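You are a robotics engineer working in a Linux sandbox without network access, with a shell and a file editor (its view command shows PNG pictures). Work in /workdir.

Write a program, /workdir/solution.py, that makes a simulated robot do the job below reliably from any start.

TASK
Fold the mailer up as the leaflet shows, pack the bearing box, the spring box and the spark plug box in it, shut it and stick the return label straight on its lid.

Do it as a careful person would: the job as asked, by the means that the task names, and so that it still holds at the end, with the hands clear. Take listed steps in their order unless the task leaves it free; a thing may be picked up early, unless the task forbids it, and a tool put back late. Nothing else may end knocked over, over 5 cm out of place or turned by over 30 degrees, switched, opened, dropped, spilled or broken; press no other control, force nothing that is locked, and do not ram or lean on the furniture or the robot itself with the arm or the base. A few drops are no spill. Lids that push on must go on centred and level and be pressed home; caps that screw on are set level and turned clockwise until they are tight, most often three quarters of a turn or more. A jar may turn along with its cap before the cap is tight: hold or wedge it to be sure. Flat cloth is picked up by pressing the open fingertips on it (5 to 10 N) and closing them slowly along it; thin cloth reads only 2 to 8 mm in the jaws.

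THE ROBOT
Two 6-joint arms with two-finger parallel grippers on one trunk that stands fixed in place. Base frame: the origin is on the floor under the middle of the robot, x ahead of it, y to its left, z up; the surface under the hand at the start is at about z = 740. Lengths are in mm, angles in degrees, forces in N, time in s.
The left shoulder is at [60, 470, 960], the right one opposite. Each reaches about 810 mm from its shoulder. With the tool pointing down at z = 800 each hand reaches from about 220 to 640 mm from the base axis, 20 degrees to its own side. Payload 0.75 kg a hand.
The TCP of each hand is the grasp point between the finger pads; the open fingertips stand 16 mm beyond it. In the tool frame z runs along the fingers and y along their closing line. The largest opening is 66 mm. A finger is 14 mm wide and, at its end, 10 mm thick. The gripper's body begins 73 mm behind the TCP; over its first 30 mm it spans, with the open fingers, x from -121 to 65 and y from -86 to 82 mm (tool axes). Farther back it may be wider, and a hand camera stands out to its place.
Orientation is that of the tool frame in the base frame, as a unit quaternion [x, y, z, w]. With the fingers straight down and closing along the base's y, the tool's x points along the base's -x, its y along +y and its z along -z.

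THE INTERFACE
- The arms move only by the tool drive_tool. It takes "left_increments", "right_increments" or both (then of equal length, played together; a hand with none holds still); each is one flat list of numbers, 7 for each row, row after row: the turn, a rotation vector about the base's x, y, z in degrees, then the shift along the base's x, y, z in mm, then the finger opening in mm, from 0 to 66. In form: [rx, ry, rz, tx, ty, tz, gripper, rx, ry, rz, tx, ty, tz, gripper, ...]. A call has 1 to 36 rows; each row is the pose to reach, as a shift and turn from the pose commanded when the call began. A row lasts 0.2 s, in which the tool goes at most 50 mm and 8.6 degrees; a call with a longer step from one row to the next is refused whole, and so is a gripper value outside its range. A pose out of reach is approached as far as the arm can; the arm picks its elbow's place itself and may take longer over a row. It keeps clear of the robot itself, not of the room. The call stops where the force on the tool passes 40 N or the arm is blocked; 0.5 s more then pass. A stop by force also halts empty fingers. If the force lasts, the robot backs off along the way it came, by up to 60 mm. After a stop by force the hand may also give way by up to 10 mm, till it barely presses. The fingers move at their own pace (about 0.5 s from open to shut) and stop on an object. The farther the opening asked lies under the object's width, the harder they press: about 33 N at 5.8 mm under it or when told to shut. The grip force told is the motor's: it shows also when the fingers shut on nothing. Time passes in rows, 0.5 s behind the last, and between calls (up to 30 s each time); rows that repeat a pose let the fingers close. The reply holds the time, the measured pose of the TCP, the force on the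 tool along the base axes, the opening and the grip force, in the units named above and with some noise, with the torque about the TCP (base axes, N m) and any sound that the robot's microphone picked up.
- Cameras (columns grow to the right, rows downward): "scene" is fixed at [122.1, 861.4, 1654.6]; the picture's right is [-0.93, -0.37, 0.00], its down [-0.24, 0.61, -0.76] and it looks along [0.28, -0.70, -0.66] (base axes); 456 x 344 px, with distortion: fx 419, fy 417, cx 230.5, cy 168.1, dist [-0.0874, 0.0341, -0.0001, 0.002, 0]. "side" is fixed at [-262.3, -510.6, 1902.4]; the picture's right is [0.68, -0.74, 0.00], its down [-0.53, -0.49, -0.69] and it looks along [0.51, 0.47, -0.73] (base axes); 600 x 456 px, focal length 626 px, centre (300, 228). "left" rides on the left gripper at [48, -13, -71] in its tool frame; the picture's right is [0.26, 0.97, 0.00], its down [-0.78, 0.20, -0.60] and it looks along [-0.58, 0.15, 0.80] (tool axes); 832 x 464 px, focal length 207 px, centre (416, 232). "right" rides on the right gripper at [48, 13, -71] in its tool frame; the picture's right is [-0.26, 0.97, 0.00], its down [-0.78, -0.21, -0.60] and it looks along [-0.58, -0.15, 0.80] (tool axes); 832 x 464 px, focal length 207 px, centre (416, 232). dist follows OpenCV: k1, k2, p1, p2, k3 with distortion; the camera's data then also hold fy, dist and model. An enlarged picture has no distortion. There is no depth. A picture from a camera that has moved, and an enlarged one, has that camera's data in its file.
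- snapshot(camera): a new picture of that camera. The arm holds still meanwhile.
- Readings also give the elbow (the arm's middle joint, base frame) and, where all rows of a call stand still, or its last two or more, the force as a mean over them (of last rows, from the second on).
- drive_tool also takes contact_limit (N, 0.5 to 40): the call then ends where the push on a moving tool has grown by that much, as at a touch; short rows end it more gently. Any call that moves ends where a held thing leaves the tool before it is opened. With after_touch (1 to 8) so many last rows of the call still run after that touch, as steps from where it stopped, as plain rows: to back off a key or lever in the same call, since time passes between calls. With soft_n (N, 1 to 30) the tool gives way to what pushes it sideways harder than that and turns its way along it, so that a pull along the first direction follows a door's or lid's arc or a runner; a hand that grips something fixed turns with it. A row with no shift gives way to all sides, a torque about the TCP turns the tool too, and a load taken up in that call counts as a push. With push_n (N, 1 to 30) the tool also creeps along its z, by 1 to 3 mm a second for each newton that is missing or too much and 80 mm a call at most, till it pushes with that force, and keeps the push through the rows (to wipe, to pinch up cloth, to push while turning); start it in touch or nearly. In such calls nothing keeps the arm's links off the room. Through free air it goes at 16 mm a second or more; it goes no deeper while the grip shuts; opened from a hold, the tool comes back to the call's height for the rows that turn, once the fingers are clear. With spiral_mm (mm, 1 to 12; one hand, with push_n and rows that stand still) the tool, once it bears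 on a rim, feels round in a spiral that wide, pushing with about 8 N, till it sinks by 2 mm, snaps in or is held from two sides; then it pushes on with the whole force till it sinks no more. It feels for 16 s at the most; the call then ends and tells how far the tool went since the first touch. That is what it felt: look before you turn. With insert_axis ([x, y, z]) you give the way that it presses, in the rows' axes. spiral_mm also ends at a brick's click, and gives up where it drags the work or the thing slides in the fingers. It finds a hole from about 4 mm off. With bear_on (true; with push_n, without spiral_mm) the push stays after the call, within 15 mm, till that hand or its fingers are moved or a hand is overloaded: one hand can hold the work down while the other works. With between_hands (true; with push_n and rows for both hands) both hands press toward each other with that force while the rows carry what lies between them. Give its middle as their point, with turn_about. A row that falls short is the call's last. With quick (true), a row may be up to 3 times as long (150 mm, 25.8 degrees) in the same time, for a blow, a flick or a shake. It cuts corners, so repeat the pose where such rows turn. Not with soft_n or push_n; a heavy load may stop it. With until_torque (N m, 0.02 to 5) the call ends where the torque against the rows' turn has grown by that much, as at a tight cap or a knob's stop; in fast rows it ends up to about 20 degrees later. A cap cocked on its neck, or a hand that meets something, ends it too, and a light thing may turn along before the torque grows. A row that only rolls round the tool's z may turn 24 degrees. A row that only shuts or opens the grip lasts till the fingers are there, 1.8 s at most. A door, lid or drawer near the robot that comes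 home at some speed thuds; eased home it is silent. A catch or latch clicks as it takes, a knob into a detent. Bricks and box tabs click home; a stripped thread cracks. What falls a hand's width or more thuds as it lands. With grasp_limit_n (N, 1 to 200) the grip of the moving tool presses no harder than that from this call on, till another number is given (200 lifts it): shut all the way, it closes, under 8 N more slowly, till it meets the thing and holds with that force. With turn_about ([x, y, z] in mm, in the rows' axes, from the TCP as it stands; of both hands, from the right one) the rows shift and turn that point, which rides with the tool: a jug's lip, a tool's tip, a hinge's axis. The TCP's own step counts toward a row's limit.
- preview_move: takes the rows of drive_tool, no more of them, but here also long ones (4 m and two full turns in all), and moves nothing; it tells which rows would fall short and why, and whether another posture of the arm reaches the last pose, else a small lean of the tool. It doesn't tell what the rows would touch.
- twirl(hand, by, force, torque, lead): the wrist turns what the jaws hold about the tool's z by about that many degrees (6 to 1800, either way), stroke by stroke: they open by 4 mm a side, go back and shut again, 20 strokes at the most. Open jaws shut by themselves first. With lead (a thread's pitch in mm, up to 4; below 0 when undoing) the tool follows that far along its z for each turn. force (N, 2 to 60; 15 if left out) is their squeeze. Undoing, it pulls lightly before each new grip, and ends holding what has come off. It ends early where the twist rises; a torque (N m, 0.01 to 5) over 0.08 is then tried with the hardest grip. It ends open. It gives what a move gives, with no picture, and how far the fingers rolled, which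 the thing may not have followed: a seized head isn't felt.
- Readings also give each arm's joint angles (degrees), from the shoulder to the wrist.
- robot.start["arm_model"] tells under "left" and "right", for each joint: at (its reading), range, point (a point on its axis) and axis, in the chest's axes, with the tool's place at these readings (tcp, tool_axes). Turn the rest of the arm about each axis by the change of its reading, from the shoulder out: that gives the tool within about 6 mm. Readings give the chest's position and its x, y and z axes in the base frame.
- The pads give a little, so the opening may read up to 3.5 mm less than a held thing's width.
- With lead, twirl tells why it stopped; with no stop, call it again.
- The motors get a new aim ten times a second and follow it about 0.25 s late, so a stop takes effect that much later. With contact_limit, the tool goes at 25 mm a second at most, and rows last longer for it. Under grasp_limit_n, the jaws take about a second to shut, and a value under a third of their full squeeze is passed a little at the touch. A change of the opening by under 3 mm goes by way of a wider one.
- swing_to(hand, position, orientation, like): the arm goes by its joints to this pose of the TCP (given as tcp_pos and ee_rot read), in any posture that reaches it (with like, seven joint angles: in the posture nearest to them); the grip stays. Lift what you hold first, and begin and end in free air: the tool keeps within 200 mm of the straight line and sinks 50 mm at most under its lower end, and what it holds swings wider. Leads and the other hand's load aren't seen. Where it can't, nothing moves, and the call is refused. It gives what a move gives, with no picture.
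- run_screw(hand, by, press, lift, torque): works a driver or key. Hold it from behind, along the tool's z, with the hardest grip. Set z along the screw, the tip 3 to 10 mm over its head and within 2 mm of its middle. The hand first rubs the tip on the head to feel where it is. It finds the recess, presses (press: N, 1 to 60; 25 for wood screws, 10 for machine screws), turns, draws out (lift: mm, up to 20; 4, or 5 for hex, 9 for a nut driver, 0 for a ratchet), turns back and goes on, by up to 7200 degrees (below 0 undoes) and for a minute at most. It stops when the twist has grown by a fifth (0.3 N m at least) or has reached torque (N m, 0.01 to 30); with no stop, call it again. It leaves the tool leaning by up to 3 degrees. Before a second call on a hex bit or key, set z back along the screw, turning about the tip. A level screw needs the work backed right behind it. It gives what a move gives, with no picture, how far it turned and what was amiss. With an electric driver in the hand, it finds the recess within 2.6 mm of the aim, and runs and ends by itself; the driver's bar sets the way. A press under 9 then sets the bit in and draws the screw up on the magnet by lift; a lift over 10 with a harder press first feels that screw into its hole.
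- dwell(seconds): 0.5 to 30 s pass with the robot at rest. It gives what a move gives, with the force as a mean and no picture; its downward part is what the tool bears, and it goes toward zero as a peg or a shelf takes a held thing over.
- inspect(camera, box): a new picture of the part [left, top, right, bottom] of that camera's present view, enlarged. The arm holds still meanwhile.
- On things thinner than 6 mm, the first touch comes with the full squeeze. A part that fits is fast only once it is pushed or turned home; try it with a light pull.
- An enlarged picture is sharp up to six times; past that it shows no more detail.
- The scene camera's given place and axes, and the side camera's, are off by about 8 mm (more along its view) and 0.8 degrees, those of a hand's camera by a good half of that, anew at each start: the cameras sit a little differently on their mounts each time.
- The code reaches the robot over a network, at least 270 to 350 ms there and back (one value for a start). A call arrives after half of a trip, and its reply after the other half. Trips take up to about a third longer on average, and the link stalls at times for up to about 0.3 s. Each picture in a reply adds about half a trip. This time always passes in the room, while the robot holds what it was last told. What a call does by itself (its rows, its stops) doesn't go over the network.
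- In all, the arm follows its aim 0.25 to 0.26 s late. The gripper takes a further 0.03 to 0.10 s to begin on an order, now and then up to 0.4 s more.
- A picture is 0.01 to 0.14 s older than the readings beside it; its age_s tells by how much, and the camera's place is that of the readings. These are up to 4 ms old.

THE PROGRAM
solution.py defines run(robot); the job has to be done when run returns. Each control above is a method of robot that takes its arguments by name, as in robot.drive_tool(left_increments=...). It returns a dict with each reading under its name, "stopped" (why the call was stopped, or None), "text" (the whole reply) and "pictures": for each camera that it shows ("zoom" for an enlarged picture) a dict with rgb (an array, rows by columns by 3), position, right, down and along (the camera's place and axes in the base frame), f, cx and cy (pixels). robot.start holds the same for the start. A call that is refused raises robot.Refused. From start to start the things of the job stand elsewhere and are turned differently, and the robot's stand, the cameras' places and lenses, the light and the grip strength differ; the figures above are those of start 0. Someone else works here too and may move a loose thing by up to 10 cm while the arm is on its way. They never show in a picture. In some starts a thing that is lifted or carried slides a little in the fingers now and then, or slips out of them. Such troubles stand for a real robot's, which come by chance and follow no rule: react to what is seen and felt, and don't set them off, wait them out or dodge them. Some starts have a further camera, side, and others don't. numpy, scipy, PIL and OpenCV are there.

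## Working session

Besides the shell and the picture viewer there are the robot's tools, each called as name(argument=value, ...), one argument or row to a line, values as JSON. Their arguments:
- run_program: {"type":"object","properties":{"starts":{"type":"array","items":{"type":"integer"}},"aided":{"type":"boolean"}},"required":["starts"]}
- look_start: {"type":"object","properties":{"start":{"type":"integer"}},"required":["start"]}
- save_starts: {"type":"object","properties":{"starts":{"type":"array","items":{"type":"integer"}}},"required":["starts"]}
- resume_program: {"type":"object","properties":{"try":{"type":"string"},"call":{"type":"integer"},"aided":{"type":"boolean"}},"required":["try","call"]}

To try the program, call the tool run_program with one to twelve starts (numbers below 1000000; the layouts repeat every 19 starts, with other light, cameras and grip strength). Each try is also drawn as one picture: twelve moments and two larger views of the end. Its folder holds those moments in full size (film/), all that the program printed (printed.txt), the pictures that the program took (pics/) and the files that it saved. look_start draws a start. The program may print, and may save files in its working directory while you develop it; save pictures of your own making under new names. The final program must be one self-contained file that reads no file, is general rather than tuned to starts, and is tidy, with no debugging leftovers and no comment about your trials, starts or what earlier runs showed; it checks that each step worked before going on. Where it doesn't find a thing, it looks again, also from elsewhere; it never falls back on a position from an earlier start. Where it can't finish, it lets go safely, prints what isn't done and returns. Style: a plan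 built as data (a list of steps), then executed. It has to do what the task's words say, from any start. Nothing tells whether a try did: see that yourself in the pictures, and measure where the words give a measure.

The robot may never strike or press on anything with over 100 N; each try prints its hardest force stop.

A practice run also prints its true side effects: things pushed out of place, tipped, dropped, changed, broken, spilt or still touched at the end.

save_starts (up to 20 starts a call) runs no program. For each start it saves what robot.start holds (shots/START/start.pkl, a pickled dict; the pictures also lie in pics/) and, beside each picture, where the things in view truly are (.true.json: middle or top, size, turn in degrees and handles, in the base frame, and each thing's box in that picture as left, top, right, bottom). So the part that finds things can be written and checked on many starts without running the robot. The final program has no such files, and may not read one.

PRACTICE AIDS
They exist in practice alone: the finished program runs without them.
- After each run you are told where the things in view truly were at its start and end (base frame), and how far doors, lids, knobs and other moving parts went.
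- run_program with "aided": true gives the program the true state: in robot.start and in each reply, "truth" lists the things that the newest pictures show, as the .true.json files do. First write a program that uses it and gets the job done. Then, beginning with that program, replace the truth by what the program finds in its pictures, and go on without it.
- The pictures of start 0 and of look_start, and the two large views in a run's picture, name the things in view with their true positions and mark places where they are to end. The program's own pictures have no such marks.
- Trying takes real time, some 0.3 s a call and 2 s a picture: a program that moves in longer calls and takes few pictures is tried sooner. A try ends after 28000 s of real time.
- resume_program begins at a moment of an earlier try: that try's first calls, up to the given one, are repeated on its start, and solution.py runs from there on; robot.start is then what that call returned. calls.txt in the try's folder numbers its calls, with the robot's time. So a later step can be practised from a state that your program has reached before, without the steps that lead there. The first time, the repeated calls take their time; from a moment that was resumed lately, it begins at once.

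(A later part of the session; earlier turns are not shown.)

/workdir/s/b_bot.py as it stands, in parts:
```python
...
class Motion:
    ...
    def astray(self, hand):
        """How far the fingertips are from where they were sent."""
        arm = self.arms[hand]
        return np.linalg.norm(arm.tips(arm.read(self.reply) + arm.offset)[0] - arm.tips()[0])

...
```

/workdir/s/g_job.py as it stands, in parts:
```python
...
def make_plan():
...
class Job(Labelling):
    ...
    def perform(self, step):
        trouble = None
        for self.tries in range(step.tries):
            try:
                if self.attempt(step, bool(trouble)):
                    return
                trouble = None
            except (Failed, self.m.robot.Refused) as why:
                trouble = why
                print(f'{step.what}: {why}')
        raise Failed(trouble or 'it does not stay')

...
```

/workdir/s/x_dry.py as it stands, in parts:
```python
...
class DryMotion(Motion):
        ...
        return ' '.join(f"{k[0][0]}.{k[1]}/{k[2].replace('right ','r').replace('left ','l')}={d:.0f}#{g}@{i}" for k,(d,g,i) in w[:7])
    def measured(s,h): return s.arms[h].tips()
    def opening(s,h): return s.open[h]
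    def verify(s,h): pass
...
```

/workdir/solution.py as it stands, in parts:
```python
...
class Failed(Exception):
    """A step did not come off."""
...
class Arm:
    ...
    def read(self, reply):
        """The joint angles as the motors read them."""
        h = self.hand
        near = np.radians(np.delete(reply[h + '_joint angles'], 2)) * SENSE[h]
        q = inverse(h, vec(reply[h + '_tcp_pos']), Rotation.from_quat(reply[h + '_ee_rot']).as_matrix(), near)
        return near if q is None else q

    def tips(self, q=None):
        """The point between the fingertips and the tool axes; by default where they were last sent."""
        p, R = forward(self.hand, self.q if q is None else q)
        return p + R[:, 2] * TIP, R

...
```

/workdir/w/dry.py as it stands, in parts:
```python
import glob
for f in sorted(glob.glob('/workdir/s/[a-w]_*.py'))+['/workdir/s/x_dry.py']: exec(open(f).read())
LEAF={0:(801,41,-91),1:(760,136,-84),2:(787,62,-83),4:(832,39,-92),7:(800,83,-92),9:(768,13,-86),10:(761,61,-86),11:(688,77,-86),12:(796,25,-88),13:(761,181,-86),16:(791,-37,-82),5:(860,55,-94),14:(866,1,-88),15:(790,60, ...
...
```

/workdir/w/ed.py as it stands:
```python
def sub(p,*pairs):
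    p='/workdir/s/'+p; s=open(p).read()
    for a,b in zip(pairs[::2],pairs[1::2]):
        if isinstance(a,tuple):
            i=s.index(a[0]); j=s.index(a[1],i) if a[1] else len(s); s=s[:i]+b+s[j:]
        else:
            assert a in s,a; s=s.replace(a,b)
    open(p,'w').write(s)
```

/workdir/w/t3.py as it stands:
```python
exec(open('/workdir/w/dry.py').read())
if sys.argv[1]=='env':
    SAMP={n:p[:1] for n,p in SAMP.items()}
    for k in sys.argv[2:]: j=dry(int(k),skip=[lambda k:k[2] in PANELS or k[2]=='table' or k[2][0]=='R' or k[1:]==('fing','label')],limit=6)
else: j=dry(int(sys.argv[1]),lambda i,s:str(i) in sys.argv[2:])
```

```bash
sleep 420; cd /workdir; wc -l /tmp/o41.txt /tmp/o43.txt; cut -c5-130 /tmp/o41.txt; awk '{print $2,$4,$5}' /tmp/o43.txt | tr '\n' ';'
```

```text
  52 /tmp/o41.txt
  54 /tmp/o43.txt
 106 total
start41 1 [20, 21] 0.93 [-1.   0.1  0. ] | |  1s
start41 3 [25, 26] 0.94 [-1.1  0.1  0.1] | |  1s
start41 4 [37, 38] 0.93 [-0.9 -0.  -0. ] | |  1s
start41 4 [39, 40] 0.96 [-0.8  0.3  0. ] | |  1s
start41 5 [41, 42] 0.97 [-0.5  0.9  0.1] | |  1s
start41 5 [43, 44] 0.98 [-0.6  0.8  0.1] | back: 4/5 |  3s
start41 6 [45, 46] 0.94 [-0.7  0.5  0.1] | back: 30/30 |  3s
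start41 7 [47, 48] 0.91 [-0.9  0.   0. ] | |  1s
start41 7 [49, 50] 0.90 [-1.1 -0.1 -0. ] | |  1s
start41 8 [51, 52] 0.91 [ 0.  -0.1 -0.2] | |  1s
start41 8 [53, 54] 0.91 [-0.3 -0.6 -0.1] | front: 7/6 |  3s
start41 9 [55, 56] 0.91 [-0.5 -0.3 -0.1] | front: 53/52 |  4s
start41 10 [57, 58] 0.95 [-0.9 -0.2  0.1] | |  1s
start41 10 [59, 60] 0.93 [-0.8  0.4 -0. ] | |  1s
start41 10 [61, 62] 0.91 [-1.3  1.1  0.1] | back: 88/88 |  4s
start41 11 [63, 64] 0.87 [-0.7  1.   0.3] | front: 89/88 |  3s
start41 12 [65, 66] 0.93 [-1.   0.1 -0. ] | |  1s
start41 12 [67, 68] 0.88 [-0.5  1.3  0.2] | |  1s
start41 12 [69, 70] 0.93 [0.1 0.8 0.3] | |  1s
start41 13 [71, 72] 0.92 [-1.1  0.3  0.2] | |  1s
start41 13 [73, 74] 0.88 [ 0.  -1.4 -0.1] | |  1s
start41 13 [75, 76] 0.89 [-0.1 -0.4 -0.3] | right front ear: 87/91 |  4s
start41 14 [77, 78] 0.89 [ 0.  -0.6 -0.1] | right back ear: 92/nan |  4s
start41 16 [79, 80] 0.89 [-0.2 -0.7 -0.2] | |  1s
start41 17 [81, 82] 0.90 [-0.8 -0.1  0.1] | |  1s
start41 17 [83, 84] 0.93 [0.  1.2 0.2] | |  1s
start41 17 [85, 86] 0.90 [0.  1.  0.3] | left front ear: 91/91 |  4s
start41 18 [87, 88] 0.89 [-0.   1.2  0.1] | left back ear: 93/nan |  4s
start41 20 [89, 90] 0.90 [0.1 1.3 0.2] | back: 89/88 |  4s
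start41 21 [91, 92] 0.90 [-0.4  1.5  0.3] | left inner: 8/nan |  3s
start41 22 [93, 94] 0.84 [-0.   1.6  0.3] | left outer: 50/nan |  3s
start41 23 [95, 96] 0.82 [0.  0.  0.4] | left outer: 89/nan left inner: 89/nan | front=-5 5s
start41 25 [97, 98] 0.74 [-1.1 -0.7  0.2] | |  1s
start41 25 [99, 100] 0.82 [ 0.3 -0.5 -0.2] | |  1s
start41 25 [101, 102] 0.82 [-0.2 -1.  -0.2] | right inner: 8/nan |  3s
start41 26 [103, 104] 0.79 [ 0.5 -1.  -0.2] | right outer: 51/nan |  3s
start41 27 [105, 106] 0.77 [ 0.4 -0.2 -0.2] | right outer: 90/nan right inner: 89/nan |  5s
start41 28 [107, 108] 0.72 [-0.9  0.1  0.3] | |  1s
start41 29 [113, 114] 0.71 [-0.9 -0.1  0.2] | |  1s
start41 30 [119, 120] 0.72 [-1.  -0.   0.3] | |  1s
start41 31 [125, 126] 0.72 [-0.7 -0.1  0.3] | |  1s
start41 31 [127, 128] 0.84 [ 0.6  0.2 -0.3] | |  1s
start41 31 [129, 130] 0.83 [ 0.4  0.6 -0. ] | right wing: 94/nan |  4s
start41 31 [131, 132, 133, 134] 0.80 [-0.1  0.2  0.2] | right wing: 95/97 lid: -1/nan |  13s
start41 32 [135, 136] 0.85 [-0.1 -0.2  0.6] | |  1s
start41 32 [137, 138] 0.87 [ 0.4 -0.5  0.5] | left wing: 92/nan |  3s
start41 33 [139, 140] 0.78 [-0.5  0.3  0. ] | |  1s
start41 33 [141, 142] 0.83 [-0.2 -0.5  0.1] | |  1s
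start41 33 [143, 144] 0.80 [-0.2 -0.4 -0.1] | tuck: 50/49 |  4s
start41 34 [145, 146] 0.82 [-0.7 -0.5  0.5] | lid: 91/91 |  4s
start41 35 [147, 148] 0.77 [-1.2  0.   0.2] | |  1s
start41 36 [155, 156] 0.74 [-0.5 -0.2  0.4] | |  1s
1 21] 0.94;3 26] 0.95;4 37] 0.95;4 39] 0.94;4 41] 0.94;4 43] 0.93;4 45] 0.96;5 47] 0.95;5 49] 0.94;6 51] 0.92;7 53] 0.94;8 55] 0.94;8 57] 0.94;9 59] 0.87;10 61] 0.94;10 63] 0.92;10 65] 0.91;11 67] 0.88;12 69] 0.88;12 71] 0.87;12 73] 0.88;13 75] 0.89;13 77] 0.92;13 79] 0.91;14 81] 0.91;15 83] 0.90;17 85] 0.88;17 87] 0.89;17 89] 0.83;18 91] 0.85;20 93] 0.85;21 95] 0.84;22 97] 0.82;23 99] 0.86;25 101] 0.80;25 103] 0.80;25 105] 0.84;26 107] 0.76;27 109] 0.79;28 111] 0.76;29 117] 0.75;30 123] 0.75;31 129] 0.76;31 131] 0.83;31 133] 0.81;31 135, 136,;32 139] 0.87;32 141] 0.87;33 143] 0.80;33 145] 0.86;33 147] 0.86;34 149] 0.85;35 151] 0.82;36 159] 0.80;
```

```bash
cd /workdir; cat s/a_geo.py; cat s/[a-w]_*.py > solution.py; python3 - <<'E'
import ast,re
src=open('/workdir/solution.py').read(); t=ast.parse(src)
names=set()
for n in ast.walk(t):
    if isinstance(n,(ast.FunctionDef,ast.ClassDef)): names.add(n.name)
    if isinstance(n,ast.Name) and isinstance(n.ctx,ast.Store): names.add(n.id)
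    if isinstance(n,ast.alias): names.add((n.asname or n.name).split('.')[0])
    if isinstance(n,ast.Attribute) and isinstance(n.ctx,ast.Store): names.add(n.attr)
print([n for n in names if len(re.findall(r'\b'+n+r'\b',src))<2])
print(max(map(len,src.splitlines())),sum(len(l)>130 for l in src.splitlines()),len(src.splitlines()))
E
```

```text
import copy
import functools
import itertools
import re

import cv2
import numpy as np
from scipy.optimize import least_squares
from scipy.spatial import ConvexHull
from scipy.spatial.distance import cdist
from scipy.spatial.transform import Rotation

HANDS = ('left', 'right')
TABLE = 740.0
X, Y, Z = np.eye(3)


class Failed(Exception):
    """A step did not come off."""


# ---------------------------------------------------------------- geometry

def vec(*a):
    return np.array(a, float).ravel()


def unit(v):
    v = np.asarray(v, float)
    return v / np.linalg.norm(v)


def sind(a):
    return np.sin(np.radians(a))


def cosd(a):
    return np.cos(np.radians(a))


def wrap(a, period=360):
    return (a + period / 2) % period - period / 2


def turn(rotvec):
    """Matrix of a rotation vector in degrees."""
    return cv2.Rodrigues(np.radians(np.asarray(rotvec, float)))[0]


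def rotvec(R):
    return np.degrees(Rotation.from_matrix(R).as_rotvec())


def aim(body, camera):
    """Tool axes, from the way from fingertips to wrist and the side that the camera is on."""
    z = -unit(body)
    x = unit(vec(camera) - z * (z @ vec(camera)))
    return np.column_stack([x, np.cross(z, x), z])


def lean(x, y):
    """The direction that leans from the vertical by these angles toward x and y."""
    return unit([np.tan(np.radians(x)), np.tan(np.radians(y)), 1])


def polar(azimuth, elevation=0):
    return vec(cosd(elevation) * cosd(azimuth), cosd(elevation) * sind(azimuth), sind(elevation))


def slant(azimuth, elevation, roll, side=1):
    """Tool axes with the wrist that way from the fingertips and the camera below, or their mirror image."""
    return aim(polar(azimuth, elevation) * (side, 1, 1), -Z) @ turn(Z * roll * side)


class Frame:
    """A place and heading on the table."""

    def __init__(self, x=0, y=0, yaw=0, z=TABLE):
        self.origin, self.yaw, self.R = vec(x, y, z), yaw, turn(Z * yaw)

    def out(self, p):
        return self.origin + np.asarray(p, float) @ self.R.T

    def into(self, p):
        return (np.asarray(p, float) - self.origin) @ self.R

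    def moved(self, x=0, y=0, yaw=0, z=0):
        """The frame that lies at this place and heading in this one."""
        x, y, z = self.out((x, y, z))
        return Frame(x, y, self.yaw + yaw, z)


WORLD = Frame(z=0)


# ---------------------------------------------------------------- the arms

TIP, FINGER, FLANK = 16.0, 9.0, 0.27
SHOULDER = {'left': vec(60, 470, 960), 'right': vec(60, -470, 960)}
SENSE = {'left': vec(-1, 1, 1, -1, 1, -1), 'right': np.ones(6)}
UPPER_ARM, FOREARM, HAND = vec(59.55, 0, 300), 300.0, 199.8
Q_MIN = np.radians([-175, -104, 2, -175, -105, -175])
Q_MAX = np.radians([175, 70, 178, 175, 126, 175])
STIFFNESS = vec(180, 260, 500, 70, 280, 10)


def about_y(a):
    c, s = np.cos(a), np.sin(a)
    return np.array([[c, 0, s], [0, 1, 0], [-s, 0, c]])


def about_z(a):
    c, s = np.cos(a), np.sin(a)
    return np.array([[c, -s, 0], [s, c, 0], [0, 0, 1]])


def chain(hand, q):
    """TCP, tool axes, and a point and the direction of each joint's axis."""
    R0 = about_z(q[0])
    R1 = R0 @ about_y(q[1])
    R2 = R1 @ about_y(q[2])
    R3 = R2 @ about_z(q[3])
    R4 = R3 @ about_y(q[4])
    R = R4 @ about_z(q[5])
    shoulder = SHOULDER[hand]
    elbow = shoulder + R1 @ UPPER_ARM
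    wrist = elbow + R2[:, 2] * FOREARM
    points = np.array([shoulder, shoulder, elbow, wrist, wrist, wrist])
    axes = np.array([Z, R0[:, 1], R0[:, 1], R2[:, 2], R3[:, 1], R4[:, 2]])
    return wrist + R[:, 2] * HAND, R, points, axes


def forward(hand, q):
    return chain(hand, q)[:2]


def postures(hand, p, R):
    """The joint angles for a TCP pose with the wrist either way, the more natural first; none out of reach."""
    w = p - R[:, 2] * HAND - SHOULDER[hand]
    upper, crook = np.linalg.norm(UPPER_ARM), np.arctan2(UPPER_ARM[0], UPPER_ARM[2])
    c = (w @ w - upper ** 2 - FOREARM ** 2) / (2 * upper * FOREARM)
    if abs(c) > 1:
        return []
    waist, bend = np.arctan2(w[1], w[0]), np.arccos(c)
    shoulder = (np.arctan2(np.hypot(w[0], w[1]), w[2]) - crook
                - np.arctan2(FOREARM * np.sin(bend), upper + FOREARM * c))
    W = (about_z(waist) @ about_y(shoulder + bend + crook)).T @ R
    options = [vec(waist, shoulder, bend + crook, np.arctan2(s * W[1, 2], s * W[0, 2]),
                   s * np.arccos(np.clip(W[2, 2], -1, 1)), np.arctan2(s * W[2, 1], -s * W[2, 0]))
               for s in (1, -1)]
    return sorted(options, key=lambda q: abs(q[3]) + 0.3 * abs(q[5]) + 9 * (leeway(q) < 5))


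def inverse(hand, p, R, near=None):
    """Joint angles for a TCP pose, or None out of reach."""
    return min(postures(hand, p, R), key=lambda q: 0 if near is None else abs(q - near).sum(), default=None)


def leeway(q):
    """Degrees to the nearest joint limit or to the stretched elbow."""
    if q is None:
        return -1.0
    return np.degrees(min((q - Q_MIN).min(), (Q_MAX - q).min(), q[2] - np.radians(20)))


def droop(hand, q):
    """How far the joints sag under the arm's weight, and how far they trail for friction."""
    _, R, points, axes = chain(hand, q)
    shoulder, elbow, wrist = points[[0, 2, 3]]
    torque = np.zeros(6)
    for mass, centre, joint in ((0.79, shoulder + (elbow - shoulder) * 0.85, 1),
                                (0.32, elbow + (wrist - elbow) * 0.35, 2),
                                (0.41, elbow + (wrist - elbow) * 0.85, 3),
                                (0.115, wrist + R[:, 2] * 47, 4),
                                (0.65, wrist + R[:, 2] * 95 - R[:, 0] * 12, 5)):
        arm = centre - points[:joint + 1]
        torque[:joint + 1] += (axes[:joint + 1, 1] * arm[:, 0] - axes[:joint + 1, 0] * arm[:, 1]) * mass * 0.00981
    sag = torque * vec(0, 0.18, 0.125, 1, 0.6, 2.8)
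    play = vec(0.17, 0.43, 0.3, 0.25, 0.33, 0.2) + abs(torque) * vec(0, 0.095, 0.04, 0, 0, 0)
    return np.radians(sag), np.radians(play)


def give(hand, q, force):
    """How far beyond their place the joints are aimed for the fingertips to push with this force."""
    p, R, points, axes = chain(hand, q)
    return np.cross(axes, (p + R[:, 2] * TIP - points) / 1000) @ force / STIFFNESS


def block(x, y, z):
    return np.array(list(itertools.product(x, y, z)), float)


def gripper_parts(opening):
    """The corners of the gripper's convex parts, in tool axes from between the fingertips."""
    parts = []
    for s in (1, -1):
        parts.append(np.vstack([block((-w, w), (s * (opening / 2 + a), s * (opening / 2 + b)), [-d])
                                for d, w, a, b in ((0, 6.5, 0, 9), (30, 16, 0, 17), (66, 28, 4, 28), (89, 28, 4, 28))]))
    return parts + [block((-25, 25), (-86, 86), (-120, -89)), block((25, 68), (-28, 28), (-115, -82)),
                    block((-121, -25), (-25, 25), (-155, -102)), block((-35, 35), (-42, 42), (-240, -120))]


GRIPPER = np.vstack(gripper_parts(30))


def faces(corners):
    return np.unique(ConvexHull(corners).equations.round(5), axis=0)


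def distance(points, bodies):
    """How near the points come to these convex bodies, at the least."""
    return min((points @ planes[:, :3].T + planes[:, 3]).max(1).min() for planes in map(faces, bodies))


def filled(parts):
    """Points all over these convex parts."""
    return np.vstack([np.linspace(a, b, int(np.linalg.norm(b - a) / 15) + 2)
                      for part in parts for a, b in itertools.combinations(part, 2)])


@functools.cache
def gripper_points(opening):
    return filled(gripper_parts(opening))


def gripper_at(hand, q):
    p, R = forward(hand, q)
    return p + (GRIPPER + Z * TIP) @ R.T


def lowest(hand, q):
    corners = gripper_at(hand, q)
    return corners[corners[:, 2].argmin()]


def raised(hand, q, floor):
    """These joint angles, with the shoulder lifted till the gripper is no lower than the floor."""
    for _ in range(3):
        p = lowest(hand, q)
        q = q - np.eye(6)[1] * max(floor - p[2], 0) / max((p - SHOULDER[hand]) @ about_z(q[0])[:, 0], 250)
    return q


# ---------------------------------------------------------------- the mailer

def mirrored(half):
    return list(half) + [(-x, y) for x, y in half[::-1]]


def make_panels():
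    """name: (parent, point on the hinge, the way it points when flat, outline), in the flat blank."""
    notch = [(0.01, -109), (5, -110.3), (9, -114), (10.5, -119.5)]
    panels = {
        'base': (None, (0, 0), (0, 1), mirrored([(103.3, -56.5), (103.3, 56.5)])),
        'front': ('base', (0, -56.5), (0, -1), mirrored(notch + [(100, -119.5), (100, -56.5)])),
        'back': ('base', (0, 56.5), (0, 1), mirrored([(100, 56.5), (100, 119.5)])),
        'lid': ('back', (0, 119.5), (0, 1), mirrored([(92, 119.5), (92, 229.5)])),
        'tuck': ('lid', (0, 229.5), (0, 1),
                 mirrored([(87, 229.5), (87, 265), (84, 275), (77, 282.5), (66.5, 285.5)])),
    }
    ear = [(100, 60), (148.5, 60), (151.5, 63), (151.5, 101.5), (127, 115), (100, 117.5)]
    edge = [(173.1, -53.5), (233, -50.5), (233, -40), (236, -38), (236, -20), (233, -18)]
    side = {
        'outer': ('base', 103.3, [(103.3, -57.5), (166.2, -57.5), (166.2, 57.5), (103.3, 57.5)]),
        'top': ('outer', 166.2, [(166.2, -53.5), (173.1, -53.5), (173.1, 53.5), (166.2, 53.5)]),
        'inner': ('top', 173.1, edge + [(x, -y) for x, y in edge[::-1]]),
        'front ear': ('front', 100, [(x, -y) for x, y in ear[::-1]]),
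        'back ear': ('back', 100, ear),
        'wing': ('lid', 92, [(92, 122.5), (100, 122.5), (110, 127), (122, 136), (135, 152), (145, 168),
                             (145, 203), (92, 222)]),
    }
    for hand, s in SIDE.items():
        for name, (parent, x, outline) in side.items():
            panels[f'{hand} {name}'] = (f'{hand} {parent}' if parent in side else parent, (s * x, 0), (s, 0),
                                        [(s * a, b) for a, b in outline[::s]])
    return {name: (parent, vec(*at, CARD / 2), vec(*way, 0), np.array([(*p, CARD / 2) for p in outline]))
            for name, (parent, at, way, outline) in panels.items()}


CARD = 3.0
SIDE = {'left': -1, 'right': 1}
OTHER = {'left': 'right', 'right': 'left'}
PANELS = make_panels()


HINGES = [name for name in PANELS if name != 'base' and not name.endswith('top')]


def bend_of(name, angles):
    """The narrow top of a side wall counts as bent like the inner wall, unless it has an angle of its own."""
    return angles.get(name, angles.get(name.replace('top', 'inner'), 0))


def fold_up(angles):
    """For each panel the rotation and shift from the flat blank, in the mailer's frame."""
    placed = {'base': (np.eye(3), np.zeros(3))}
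    for name, (parent, at, way, _) in PANELS.items():
        if parent:
            R0, t0 = placed[parent]
            R = turn(vec(way[1], -way[0], 0) * bend_of(name, angles))
            placed[name] = R0 @ R, t0 + R0 @ (at - R @ at)
    return placed


def pave(outline, step):
    """Points along a flat outline and over its inside."""
    rim = [a + (b - a) * t for a, b in zip(outline, np.roll(outline, -1, 0))
           for t in np.linspace(0, 1, int(np.linalg.norm(b - a) / step) + 1, endpoint=False)]
    low, high, flat = outline.min(0), outline.max(0), outline[:, :2].astype(np.float32)
    return np.array(rim + [(x, y, low[2]) for x in np.arange(low[0], high[0], step) for y in np.arange(low[1], high[1], step)
                           if cv2.pointPolygonTest(flat, (float(x), float(y)), False) > 0])


FACES = {name: pave(outline, 2) - Z * CARD / 2 for name, (*_, outline) in PANELS.items()}
SHUT_FINGERS = faces(np.vstack(gripper_parts(0)[:2]))


def stand_off(p, R, points, way):
    """How far along `way` the shut fingers at p must move to just touch these points."""
    depth = (points - p) @ R @ SHUT_FINGERS[:, :3].T + SHUT_FINGERS[:, 3]
    rate = SHUT_FINGERS[:, :3] @ (way @ R)
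    rate = np.where(abs(rate) < 1e-6, 1e-6, rate)
    enter = np.where(rate > 0, depth / rate, -np.inf).max(1)
    leave = np.where(rate < 0, depth / rate, np.inf).min(1)
    return leave[leave > enter].max()

[]
160 20 1858
```

```bash
cd /workdir; python3 - <<'E'
exec(open('w/ed.py').read())
sub('g_job.py', """                trouble = None
            except (Failed, self.m.robot.Refused) as why:
                trouble = why
                print(f'{step.what}: {why}')
        raise Failed(trouble or 'it does not stay')
""","""                trouble = None
            except (Failed, self.m.robot.Refused) as why:
                trouble = why
            print(f'{self.m.reply["time"]:.0f} s, {step.what}: {trouble or "it does not stay"}')
        raise Failed(trouble or 'it does not stay')
""")
sub('x_dry.py',"    def measured(s,h): return s.arms[h].tips()","    def measured(s,h): return s.arms[h].tips()\n    def astray(s,h): return 0")
E
cat s/[a-w]_*.py > solution.py; python3 -c "import solution; print(len(solution.make_plan()))"; timeout 300 python3 w/t3.py 0 33 34 35 2>&1 | tail -20
```

```text
37
0 33 crease the tuck | l.fing/tuck=-10#185@32 l.cube/tuck=-8#185@24 r.fing/front=-5#180@0 r.fing/rtop=-0#182@39 r.fing/router=-0#182@39 r.fing/rinner=4#182@39 l.fing/lid=5#185@40
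0 34 shut the lid | l.fing/lid=-5#191@0 l.fing/tuck=-5#190@0 r.fing/router=-0#191@8 r.fing/rtop=-0#191@8 r.fing/lid=2#191@10 r.fing/rwing=2#191@10 r.fing/rinner=4#191@8
0 35 stick the label on | r.fing/label=-11#199@8 l.fing/lid=-2#205@6 r.fing/router=-0#195@0 r.fing/rtop=-0#195@0 r.fing/lid=1#206@0 r.fing/tuck=2#206@0 r.fing/feeder=2#199@10
0 time 1439 drags 1 staged 2 [[355, 50], [355, 50], [370, 20], [370, 20]]
```

run_program(
  starts=[57,58,59,60,61,62,63,64,65,66,67,68],
)

```text
start 57: the program ran to its end; ended at 1887 s after 614 calls; force stops 0; side effects: none; picture: runs/074_start57/film.png
truly, at the start (base frame, mm): mailer middle [374.0, -22.0, 741.0], turned -84.0 degrees; bearing box middle [595.0, 392.0, 749.0], turned -48.0 degrees; mailer inside top [378.0, -21.0, 743.0], turned -84.0 degrees; spring box middle [424.0, 280.0, 749.0], turned 48.0 degrees; spark plug box middle [605.0, 232.0, 751.0], turned 101.0 degrees; return label middle [554.0, -312.0, 815.0], turned -120.0 degrees; mailer left inner wall middle [354.0, 181.0, 741.0], turned to 0.0 degrees (shut 90.0, open 0.0); mailer left wall top middle [357.0, 147.0, 741.0], turned to 0.0 degrees (shut 90.0, open 0.0); mailer left back ear middle [448.0, 111.0, 741.0], turned to 0.0 degrees (shut 90.0, open 0.0); mailer left outer wall middle [361.0, 113.0, 741.0], turned to -0.0 degrees (shut 90.0, open 0.0); mailer left lid wing middle [537.0, 110.0, 741.0], turned to 0.0 degrees (shut 90.0, open 0.0); mailer left front ear middle [276.0, 94.0, 741.0], turned to -0.0 degrees (shut 90.0, open 0.0); mailer front wall middle [287.0, -30.0, 741.0], turned to 0.0 degrees (shut 90.0, open 0.0); mailer right front ear middle [300.0, -155.0, 741.0], turned to -0.0 degrees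 (shut 90.0, open 0.0); mailer back wall middle [462.0, -13.0, 741.0], turned to -0.0 degrees (shut 90.0, open 0.0); mailer right outer wall middle [388.0, -156.0, 741.0], turned to -0.0 degrees (shut 90.0, open 0.0)
truly, at the end (base frame, mm): mailer middle [372.0, 20.0, 741.0], turned -90.0 degrees; bearing box middle [372.0, 67.0, 752.0], turned -1.0 degrees; mailer inside top [376.0, 20.0, 743.0], turned -90.0 degrees; spring box middle [376.0, -27.0, 752.0], turned 178.0 degrees; spark plug box middle [379.0, 16.0, 754.0], turned -1.0 degrees; return label middle [371.0, 0.0, 804.0], turned -91.0 degrees; label feeder middle [591.0, -334.0, 777.0], turned -120.0 degrees; mailer left wall top middle [372.0, 120.0, 805.0], turned to 89.1 degrees (shut 90.0, open 0.0); mailer left back ear middle [403.0, 120.0, 771.0], turned to 89.5 degrees (shut 90.0, open 0.0); mailer left outer wall middle [372.0, 124.0, 773.0], turned to 89.6 degrees (shut 90.0, open 0.0); mailer left lid wing middle [373.0, 111.0, 779.0], turned to 93.4 degrees (shut 90.0, open 0.0); mailer left inner wall middle [372.0, 116.0, 774.0], turned to 90.2 degrees (shut 90.0, open 0.0); mailer right wall top middle [371.0, -80.0, 804.0], turned to 92.4 degrees (shut 90.0, open 0.0); mailer left front ear middle [340.0, 120.0, 772.0], turned to 89.5 degrees (shut 90.0, open 0.0); mailer right back ear middle [402.0, -80.0, 771.0], turned to 89.5 degrees (shut 90.0, open 0.0); mailer right outer wall middle [371.0, -84.0, 773.0], turned to 89.6 degrees (shut 90.0, open 0.0)
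truly, parts that move: mailer left inner wall turns from 90 (shut) to 0 (open) degrees: 0 at the start, 0 to 99.5 on the way, 90.2 at the end; mailer left wall top turns from 90 (shut) to 0 (open) degrees: 0 at the start, -0.1 to 99.8 on the way, 89.1 at the end; mailer left back ear turns from 90 (shut) to 0 (open) degrees: 0 at the start, -33.4 to 154.1 on the way, 89.5 at the end; mailer left outer wall turns from 90 (shut) to 0 (open) degrees: -0 at the start, -0 to 90.5 on the way, 89.6 at the end; mailer left lid wing turns from 90 (shut) to 0 (open) degrees: 0 at the start, 0 to 156.2 on the way, 93.4 at the end; mailer left front ear turns from 90 (shut) to 0 (open) degrees: -0 at the start, -26.5 to 152.5 on the way, 89.5 at the end; mailer front wall turns from 90 (shut) to 0 (open) degrees: 0 at the start, 0 to 147.5 on the way, 89.1 at the end; mailer right front ear turns from 90 (shut) to 0 (open) degrees: -0 at the start, -26.5 to 152.4 on the way, 89.5 at the end
1230 s, pack the bearing box: stopped in row 5 (left hand): the held thing left the tool; the commanded pose is now the measured one
The mailer is folded, packed, shut and labelled.

start 58: the program ran to its end; ended at 1907 s after 613 calls; force stops 0; side effects: none; picture: runs/074_start58/film.png
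truly, at the start (base frame, mm): mailer middle [310.0, 23.0, 741.0], turned -80.0 degrees; bearing box middle [428.0, 274.0, 749.0], turned -46.0 degrees; mailer inside top [314.0, 24.0, 743.0], turned -80.0 degrees; spring box middle [553.0, 358.0, 749.0], turned 2.0 degrees; spark plug box middle [565.0, 244.0, 751.0], turned 173.0 degrees; return label middle [598.0, -316.0, 815.0], turned -78.0 degrees; mailer right front ear middle [245.0, -115.0, 741.0], turned to -0.0 degrees (shut 90.0, open 0.0); mailer right outer wall middle [332.0, -110.0, 741.0], turned to -0.0 degrees (shut 90.0, open 0.0); mailer right wall top middle [338.0, -145.0, 741.0], turned to 0.0 degrees (shut 90.0, open 0.0); mailer front wall middle [223.0, 8.0, 741.0], turned to 0.0 degrees (shut 90.0, open 0.0); mailer right inner wall middle [344.0, -178.0, 741.0], turned to 0.0 degrees (shut 90.0, open 0.0); mailer left inner wall middle [276.0, 224.0, 741.0], turned to 0.0 degrees (shut 90.0, open 0.0); mailer left wall top middle [282.0, 190.0, 741.0], turned to 0.0 degrees (shut 90.0, open 0.0); mailer right back ear middle [416.0, -86.0, 741.0], turned to 0.0 degrees (shut 90.0, open 0.0); mailer left back ear middle [375.0, 160.0, 741.0], turned to 0.0 degrees (shut 90.0, open 0.0); mailer left outer wall middle [288.0, 156.0, 741.0], turned to -0.0 degrees (shut 90.0, open 0.0)
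truly, at the end (base frame, mm): mailer middle [362.0, 22.0, 741.0], turned -89.0 degrees; bearing box middle [369.0, 69.0, 752.0], turned 0.0 degrees; mailer inside top [366.0, 22.0, 743.0], turned -89.0 degrees; spring box middle [368.0, -24.0, 752.0], turned 1.0 degrees; spark plug box middle [368.0, 17.0, 754.0], turned 2.0 degrees; return label middle [360.0, -1.0, 804.0], turned -88.0 degrees; mailer left wall top middle [360.0, 122.0, 805.0], turned to 88.9 degrees (shut 90.0, open 0.0); label feeder middle [640.0, -307.0, 777.0], turned -78.0 degrees; mailer left back ear middle [391.0, 122.0, 771.0], turned to 89.5 degrees (shut 90.0, open 0.0); mailer left outer wall middle [360.0, 125.0, 773.0], turned to 89.6 degrees (shut 90.0, open 0.0); mailer left lid wing middle [361.0, 113.0, 779.0], turned to 92.2 degrees (shut 90.0, open 0.0); mailer left inner wall middle [360.0, 118.0, 774.0], turned to 90.4 degrees (shut 90.0, open 0.0); mailer right wall top middle [363.0, -79.0, 804.0], turned to 90.6 degrees (shut 90.0, open 0.0); mailer right outer wall middle [363.0, -82.0, 773.0], turned to 89.6 degrees (shut 90.0, open 0.0); mailer right lid wing middle [364.0, -70.0, 779.0], turned to 91.1 degrees (shut 90.0, open 0.0); mailer right inner wall middle [363.0, -75.0, 773.0], turned to 88.8 degrees (shut 90.0, open 0.0)
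truly, parts that move: mailer right front ear turns from 90 (shut) to 0 (open) degrees: -0 at the start, -22.5 to 152.5 on the way, 89.5 at the end; mailer right outer wall turns from 90 (shut) to 0 (open) degrees: -0 at the start, -0 to 90.4 on the way, 89.6 at the end; mailer right wall top turns from 90 (shut) to 0 (open) degrees: 0 at the start, -0.2 to 99.6 on the way, 90.6 at the end; mailer front wall turns from 90 (shut) to 0 (open) degrees: 0 at the start, 0 to 146.1 on the way, 89 at the end; mailer right inner wall turns from 90 (shut) to 0 (open) degrees: 0 at the start, 0 to 102.7 on the way, 88.8 at the end; mailer left inner wall turns from 90 (shut) to 0 (open) degrees: 0 at the start, 0 to 101.7 on the way, 90.4 at the end; mailer left wall top turns from 90 (shut) to 0 (open) degrees: 0 at the start, -0.1 to 99.6 on the way, 88.9 at the end; mailer right back ear turns from 90 (shut) to 0 (open) degrees: 0 at the start, -22.4 to 149.9 on the way, 89.5 at the end
402 s, fold the back wall up: the mailer is not clearly seen
457 s, fold the back wall up: the mailer is not clearly seen
The mailer is folded, packed, shut and labelled.

start 59: the program ran to its end; ended at 1878 s after 588 calls; force stops 0; side effects: none; picture: runs/074_start59/film.png
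truly, at the start (base frame, mm): mailer middle [342.0, -66.0, 741.0], turned -107.0 degrees; bearing box middle [541.0, 364.0, 749.0], turned -149.0 degrees; mailer inside top [346.0, -67.0, 743.0], turned -107.0 degrees; spring box middle [575.0, 188.0, 749.0], turned -44.0 degrees; spark plug box middle [460.0, 235.0, 751.0], turned 104.0 degrees; return label middle [635.0, -400.0, 815.0], turned -129.0 degrees; mailer left inner wall middle [400.0, 130.0, 741.0], turned to 0.0 degrees (shut 90.0, open 0.0); mailer left wall top middle [390.0, 97.0, 741.0], turned to 0.0 degrees (shut 90.0, open 0.0); mailer left outer wall middle [380.0, 64.0, 741.0], turned to -0.0 degrees (shut 90.0, open 0.0); mailer left front ear middle [294.0, 79.0, 741.0], turned to -0.0 degrees (shut 90.0, open 0.0); mailer left back ear middle [460.0, 29.0, 741.0], turned to 0.0 degrees (shut 90.0, open 0.0); mailer right outer wall middle [303.0, -195.0, 741.0], turned to -0.0 degrees (shut 90.0, open 0.0); mailer right back ear middle [389.0, -210.0, 741.0], turned to 0.0 degrees (shut 90.0, open 0.0); mailer right wall top middle [293.0, -229.0, 741.0], turned to 0.0 degrees (shut 90.0, open 0.0); mailer right front ear middle [223.0, -161.0, 741.0], turned to -0.0 degrees (shut 90.0, open 0.0); mailer back wall middle [426.0, -91.0, 741.0], turned to -0.0 degrees (shut 90.0, open 0.0)
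truly, at the end (base frame, mm): mailer middle [367.0, 23.0, 741.0], turned -91.0 degrees; mailer inside top [371.0, 23.0, 743.0], turned -91.0 degrees; spring box middle [371.0, -23.0, 752.0], turned 179.0 degrees; spark plug box middle [369.0, 19.0, 754.0], turned -1.0 degrees; return label middle [368.0, 2.0, 804.0], turned -92.0 degrees; mailer left wall top middle [369.0, 123.0, 804.0], turned to 91.7 degrees (shut 90.0, open 0.0); mailer left back ear middle [401.0, 122.0, 772.0], turned to 89.5 degrees (shut 90.0, open 0.0); mailer left outer wall middle [369.0, 126.0, 773.0], turned to 89.6 degrees (shut 90.0, open 0.0); mailer left lid wing middle [371.0, 114.0, 779.0], turned to 91.6 degrees (shut 90.0, open 0.0); mailer left inner wall middle [369.0, 119.0, 773.0], turned to 87.7 degrees (shut 90.0, open 0.0); mailer right wall top middle [365.0, -77.0, 805.0], turned to 87.1 degrees (shut 90.0, open 0.0); label feeder middle [669.0, -427.0, 777.0], turned -129.0 degrees; mailer right back ear middle [397.0, -78.0, 772.0], turned to 89.5 degrees (shut 90.0, open 0.0); mailer right outer wall middle [365.0, -81.0, 773.0], turned to 89.6 degrees (shut 90.0, open 0.0); mailer right lid wing middle [368.0, -68.0, 779.0], turned to 93.7 degrees (shut 90.0, open 0.0); mailer right inner wall middle [365.0, -74.0, 774.0], turned to 92.3 degrees (shut 90.0, open 0.0)
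truly, parts that move: mailer left inner wall turns from 90 (shut) to 0 (open) degrees: 0 at the start, 0 to 99.8 on the way, 87.7 at the end; mailer left wall top turns from 90 (shut) to 0 (open) degrees: 0 at the start, -0.1 to 98.3 on the way, 91.7 at the end; mailer left outer wall turns from 90 (shut) to 0 (open) degrees: -0 at the start, -0 to 90.5 on the way, 89.6 at the end; mailer left front ear turns from 90 (shut) to 0 (open) degrees: -0 at the start, -26.3 to 152.3 on the way, 89.5 at the end; mailer left back ear turns from 90 (shut) to 0 (open) degrees: 0 at the start, -41.4 to 157.1 on the way, 89.5 at the end; mailer right outer wall turns from 90 (shut) to 0 (open) degrees: -0 at the start, -0.1 to 90.5 on the way, 89.6 at the end; mailer right back ear turns from 90 (shut) to 0 (open) degrees: 0 at the start, -20 to 153.4 on the way, 89.5 at the end; mailer right wall top turns from 90 (shut) to 0 (open) degrees: 0 at the start, -0.3 to 100 on the way, 87.1 at the end
498 s, fold the back wall up: it does not stay
The mailer is folded, packed, shut and labelled.

start 60: the program ran to its end; ended at 1864 s after 591 calls; force stops 0; side effects: none; picture: runs/074_start60/film.png
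truly, at the start (base frame, mm): mailer middle [281.0, 66.0, 741.0], turned -81.0 degrees; bearing box middle [438.0, 456.0, 749.0], turned -156.0 degrees; mailer inside top [285.0, 66.0, 743.0], turned -81.0 degrees; spring box middle [596.0, 275.0, 749.0], turned 117.0 degrees; spark plug box middle [418.0, 329.0, 751.0], turned -141.0 degrees; return label middle [402.0, -305.0, 815.0], turned -61.0 degrees; mailer left inner wall middle [250.0, 268.0, 741.0], turned to 0.0 degrees (shut 90.0, open 0.0); mailer left back ear middle [347.0, 203.0, 741.0], turned to 0.0 degrees (shut 90.0, open 0.0); mailer right outer wall middle [302.0, -68.0, 741.0], turned to -0.0 degrees (shut 90.0, open 0.0); mailer left lid wing middle [436.0, 206.0, 741.0], turned to 0.0 degrees (shut 90.0, open 0.0); mailer left wall top middle [255.0, 234.0, 741.0], turned to 0.0 degrees (shut 90.0, open 0.0); mailer right wall top middle [307.0, -102.0, 741.0], turned to 0.0 degrees (shut 90.0, open 0.0); mailer right front ear middle [214.0, -71.0, 741.0], turned to -0.0 degrees (shut 90.0, open 0.0); mailer right inner wall middle [312.0, -136.0, 741.0], turned to 0.0 degrees (shut 90.0, open 0.0); mailer left outer wall middle [260.0, 199.0, 741.0], turned to -0.0 degrees (shut 90.0, open 0.0); mailer right back ear middle [386.0, -44.0, 741.0], turned to 0.0 degrees (shut 90.0, open 0.0)
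truly, at the end (base frame, mm): mailer middle [364.0, 67.0, 741.0], turned -91.0 degrees; bearing box middle [370.0, 112.0, 752.0], turned 178.0 degrees; mailer inside top [368.0, 66.0, 743.0], turned -91.0 degrees; spark plug box middle [367.0, 62.0, 754.0], turned 178.0 degrees; return label middle [361.0, 45.0, 804.0], turned -92.0 degrees; label feeder middle [440.0, -285.0, 777.0], turned -61.0 degrees; mailer left wall top middle [366.0, 167.0, 805.0], turned to 89.5 degrees (shut 90.0, open 0.0); mailer left back ear middle [397.0, 166.0, 771.0], turned to 89.5 degrees (shut 90.0, open 0.0); mailer left outer wall middle [366.0, 170.0, 773.0], turned to 89.6 degrees (shut 90.0, open 0.0); mailer left lid wing middle [367.0, 158.0, 779.0], turned to 91.3 degrees (shut 90.0, open 0.0); mailer left inner wall middle [366.0, 163.0, 774.0], turned to 89.8 degrees (shut 90.0, open 0.0); mailer left front ear middle [334.0, 167.0, 772.0], turned to 89.5 degrees (shut 90.0, open 0.0); mailer lid middle [364.0, 67.0, 802.0], turned to 91.2 degrees (shut 90.0, open 0.0); mailer back wall middle [420.0, 65.0, 773.0], turned to 91.2 degrees (shut 90.0, open 0.0); mailer right wall top middle [361.0, -34.0, 804.0], turned to 91.6 degrees (shut 90.0, open 0.0); mailer tuck flap middle [310.0, 68.0, 772.0], turned to 88.4 degrees (shut 90.0, open 0.0)
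truly, parts that move: mailer left inner wall turns from 90 (shut) to 0 (open) degrees: 0 at the start, 0 to 99.8 on the way, 89.8 at the end; mailer left back ear turns from 90 (shut) to 0 (open) degrees: 0 at the start, -28 to 153.6 on the way, 89.5 at the end; mailer right outer wall turns from 90 (shut) to 0 (open) degrees: -0 at the start, -0 to 90.4 on the way, 89.6 at the end; mailer left lid wing turns from 90 (shut) to 0 (open) degrees: 0 at the start, 0 to 152.9 on the way, 91.3 at the end; mailer left wall top turns from 90 (shut) to 0 (open) degrees: 0 at the start, -0.1 to 99.7 on the way, 89.5 at the end; mailer right wall top turns from 90 (shut) to 0 (open) degrees: 0 at the start, -0.2 to 99.7 on the way, 91.6 at the end; mailer right front ear turns from 90 (shut) to 0 (open) degrees: -0 at the start, -24.5 to 152.4 on the way, 89.5 at the end; mailer right inner wall turns from 90 (shut) to 0 (open) degrees: 0 at the start, 0 to 99.9 on the way, 87.8 at the end
The mailer is folded, packed, shut and labelled.

start 61: the program ran to its end; ended at 1802 s after 572 calls; force stops 0; side effects: none; picture: runs/074_start61/film.png
truly, at the start (base frame, mm): mailer middle [346.0, 52.0, 741.0], turned -113.0 degrees; bearing box middle [511.0, 381.0, 749.0], turned 169.0 degrees; mailer inside top [349.0, 50.0, 743.0], turned -113.0 degrees; spring box middle [602.0, 275.0, 749.0], turned -28.0 degrees; spark plug box middle [310.0, 335.0, 751.0], turned -79.0 degrees; return label middle [436.0, -356.0, 815.0], turned -66.0 degrees; mailer right outer wall middle [293.0, -73.0, 741.0], turned to -0.0 degrees (shut 90.0, open 0.0); mailer back wall middle [427.0, 17.0, 741.0], turned to -0.0 degrees (shut 90.0, open 0.0); mailer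 right back ear middle [377.0, -97.0, 741.0], turned to 0.0 degrees (shut 90.0, open 0.0); mailer right wall top middle [279.0, -105.0, 741.0], turned to 0.0 degrees (shut 90.0, open 0.0); mailer front wall middle [265.0, 86.0, 741.0], turned to 0.0 degrees (shut 90.0, open 0.0); mailer right front ear middle [217.0, -29.0, 741.0], turned to -0.0 degrees (shut 90.0, open 0.0); mailer right inner wall middle [266.0, -136.0, 741.0], turned to 0.0 degrees (shut 90.0, open 0.0); mailer right lid wing middle [461.0, -123.0, 741.0], turned to 0.0 degrees (shut 90.0, open 0.0); mailer lid middle [506.0, -17.0, 741.0], turned to -0.0 degrees (shut 90.0, open 0.0); mailer left inner wall middle [426.0, 240.0, 741.0], turned to 0.0 degrees (shut 90.0, open 0.0)
truly, at the end (base frame, mm): mailer middle [370.0, 28.0, 741.0], turned -90.0 degrees; bearing box middle [374.0, 70.0, 752.0], turned -92.0 degrees; mailer inside top [374.0, 28.0, 743.0], turned -90.0 degrees; spring box middle [374.0, -18.0, 752.0], turned 0.0 degrees; spark plug box middle [374.0, 25.0, 754.0], turned 1.0 degrees; return label middle [368.0, 6.0, 804.0], turned -91.0 degrees; label feeder middle [475.0, -339.0, 777.0], turned -66.0 degrees; mailer left wall top middle [371.0, 128.0, 805.0], turned to 90.3 degrees (shut 90.0, open 0.0); mailer left back ear middle [402.0, 128.0, 771.0], turned to 89.5 degrees (shut 90.0, open 0.0); mailer left outer wall middle [371.0, 132.0, 773.0], turned to 89.6 degrees (shut 90.0, open 0.0); mailer left lid wing middle [372.0, 119.0, 779.0], turned to 92.7 degrees (shut 90.0, open 0.0); mailer left inner wall middle [371.0, 124.0, 773.0], turned to 89.0 degrees (shut 90.0, open 0.0); mailer left front ear middle [339.0, 128.0, 772.0], turned to 89.5 degrees (shut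 90.0, open 0.0); mailer right wall top middle [369.0, -72.0, 805.0], turned to 89.4 degrees (shut 90.0, open 0.0); mailer right back ear middle [400.0, -72.0, 771.0], turned to 89.5 degrees (shut 90.0, open 0.0); mailer right outer wall middle [369.0, -75.0, 773.0], turned to 89.6 degrees (shut 90.0, open 0.0)
truly, parts that move: mailer right outer wall turns from 90 (shut) to 0 (open) degrees: -0 at the start, -0 to 90.4 on the way, 89.6 at the end; mailer back wall turns from 90 (shut) to 0 (open) degrees: -0 at the start, -0 to 150.2 on the way, 91.2 at the end; mailer right back ear turns from 90 (shut) to 0 (open) degrees: 0 at the start, -17.8 to 152.5 on the way, 89.5 at the end; mailer right wall top turns from 90 (shut) to 0 (open) degrees: 0 at the start, -0.2 to 99.7 on the way, 89.4 at the end; mailer front wall turns from 90 (shut) to 0 (open) degrees: 0 at the start, 0 to 145 on the way, 89.1 at the end; mailer right front ear turns from 90 (shut) to 0 (open) degrees: -0 at the start, -19.4 to 152.5 on the way, 89.5 at the end; mailer right inner wall turns from 90 (shut) to 0 (open) degrees: 0 at the start, 0 to 102.1 on the way, 89.9 at the end; mailer right lid wing turns from 90 (shut) to 0 (open) degrees: 0 at the start, 0 to 159.3 on the way, 95.2 at the end
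1658 s, stick the label on: right hand out of reach, approached as far as the arm can: row 19 (row 19: the arm can't take that pose from this posture; short by 6.0 mm and 1.0 degrees)
The mailer is folded, packed, shut and labelled.

start 62: the program ran to its end; ended at 1969 s after 613 calls; force stops 0; side effects: none; picture: runs/074_start62/film.png
truly, at the start (base frame, mm): mailer middle [465.0, 20.0, 741.0], turned 106.0 degrees; bearing box middle [551.0, 372.0, 749.0], turned -24.0 degrees; mailer inside top [461.0, 19.0, 743.0], turned 106.0 degrees; spring box middle [332.0, 302.0, 749.0], turned 6.0 degrees; spark plug box middle [670.0, 286.0, 751.0], turned -102.0 degrees; return label middle [440.0, -383.0, 815.0], turned -73.0 degrees; mailer lid middle [297.0, -27.0, 741.0], turned to -0.0 degrees (shut 90.0, open 0.0); mailer back wall middle [380.0, -4.0, 741.0], turned to -0.0 degrees (shut 90.0, open 0.0); mailer left lid wing middle [328.0, -138.0, 741.0], turned to 0.0 degrees (shut 90.0, open 0.0); mailer left back ear middle [415.0, -124.0, 741.0], turned to 0.0 degrees (shut 90.0, open 0.0); mailer tuck flap middle [217.0, -50.0, 741.0], turned to -0.0 degrees (shut 90.0, open 0.0); mailer right inner wall middle [410.0, 216.0, 741.0], turned to 0.0 degrees (shut 90.0, open 0.0); mailer right wall top middle [419.0, 183.0, 741.0], turned to 0.0 degrees (shut 90.0, open 0.0); mailer right outer wall middle [428.0, 150.0, 741.0], turned to -0.0 degrees (shut 90.0, open 0.0); mailer left outer wall middle [501.0, -110.0, 741.0], turned to -0.0 degrees (shut 90.0, open 0.0); mailer right lid wing middle [265.0, 84.0, 741.0], turned to 0.0 degrees (shut 90.0, open 0.0)
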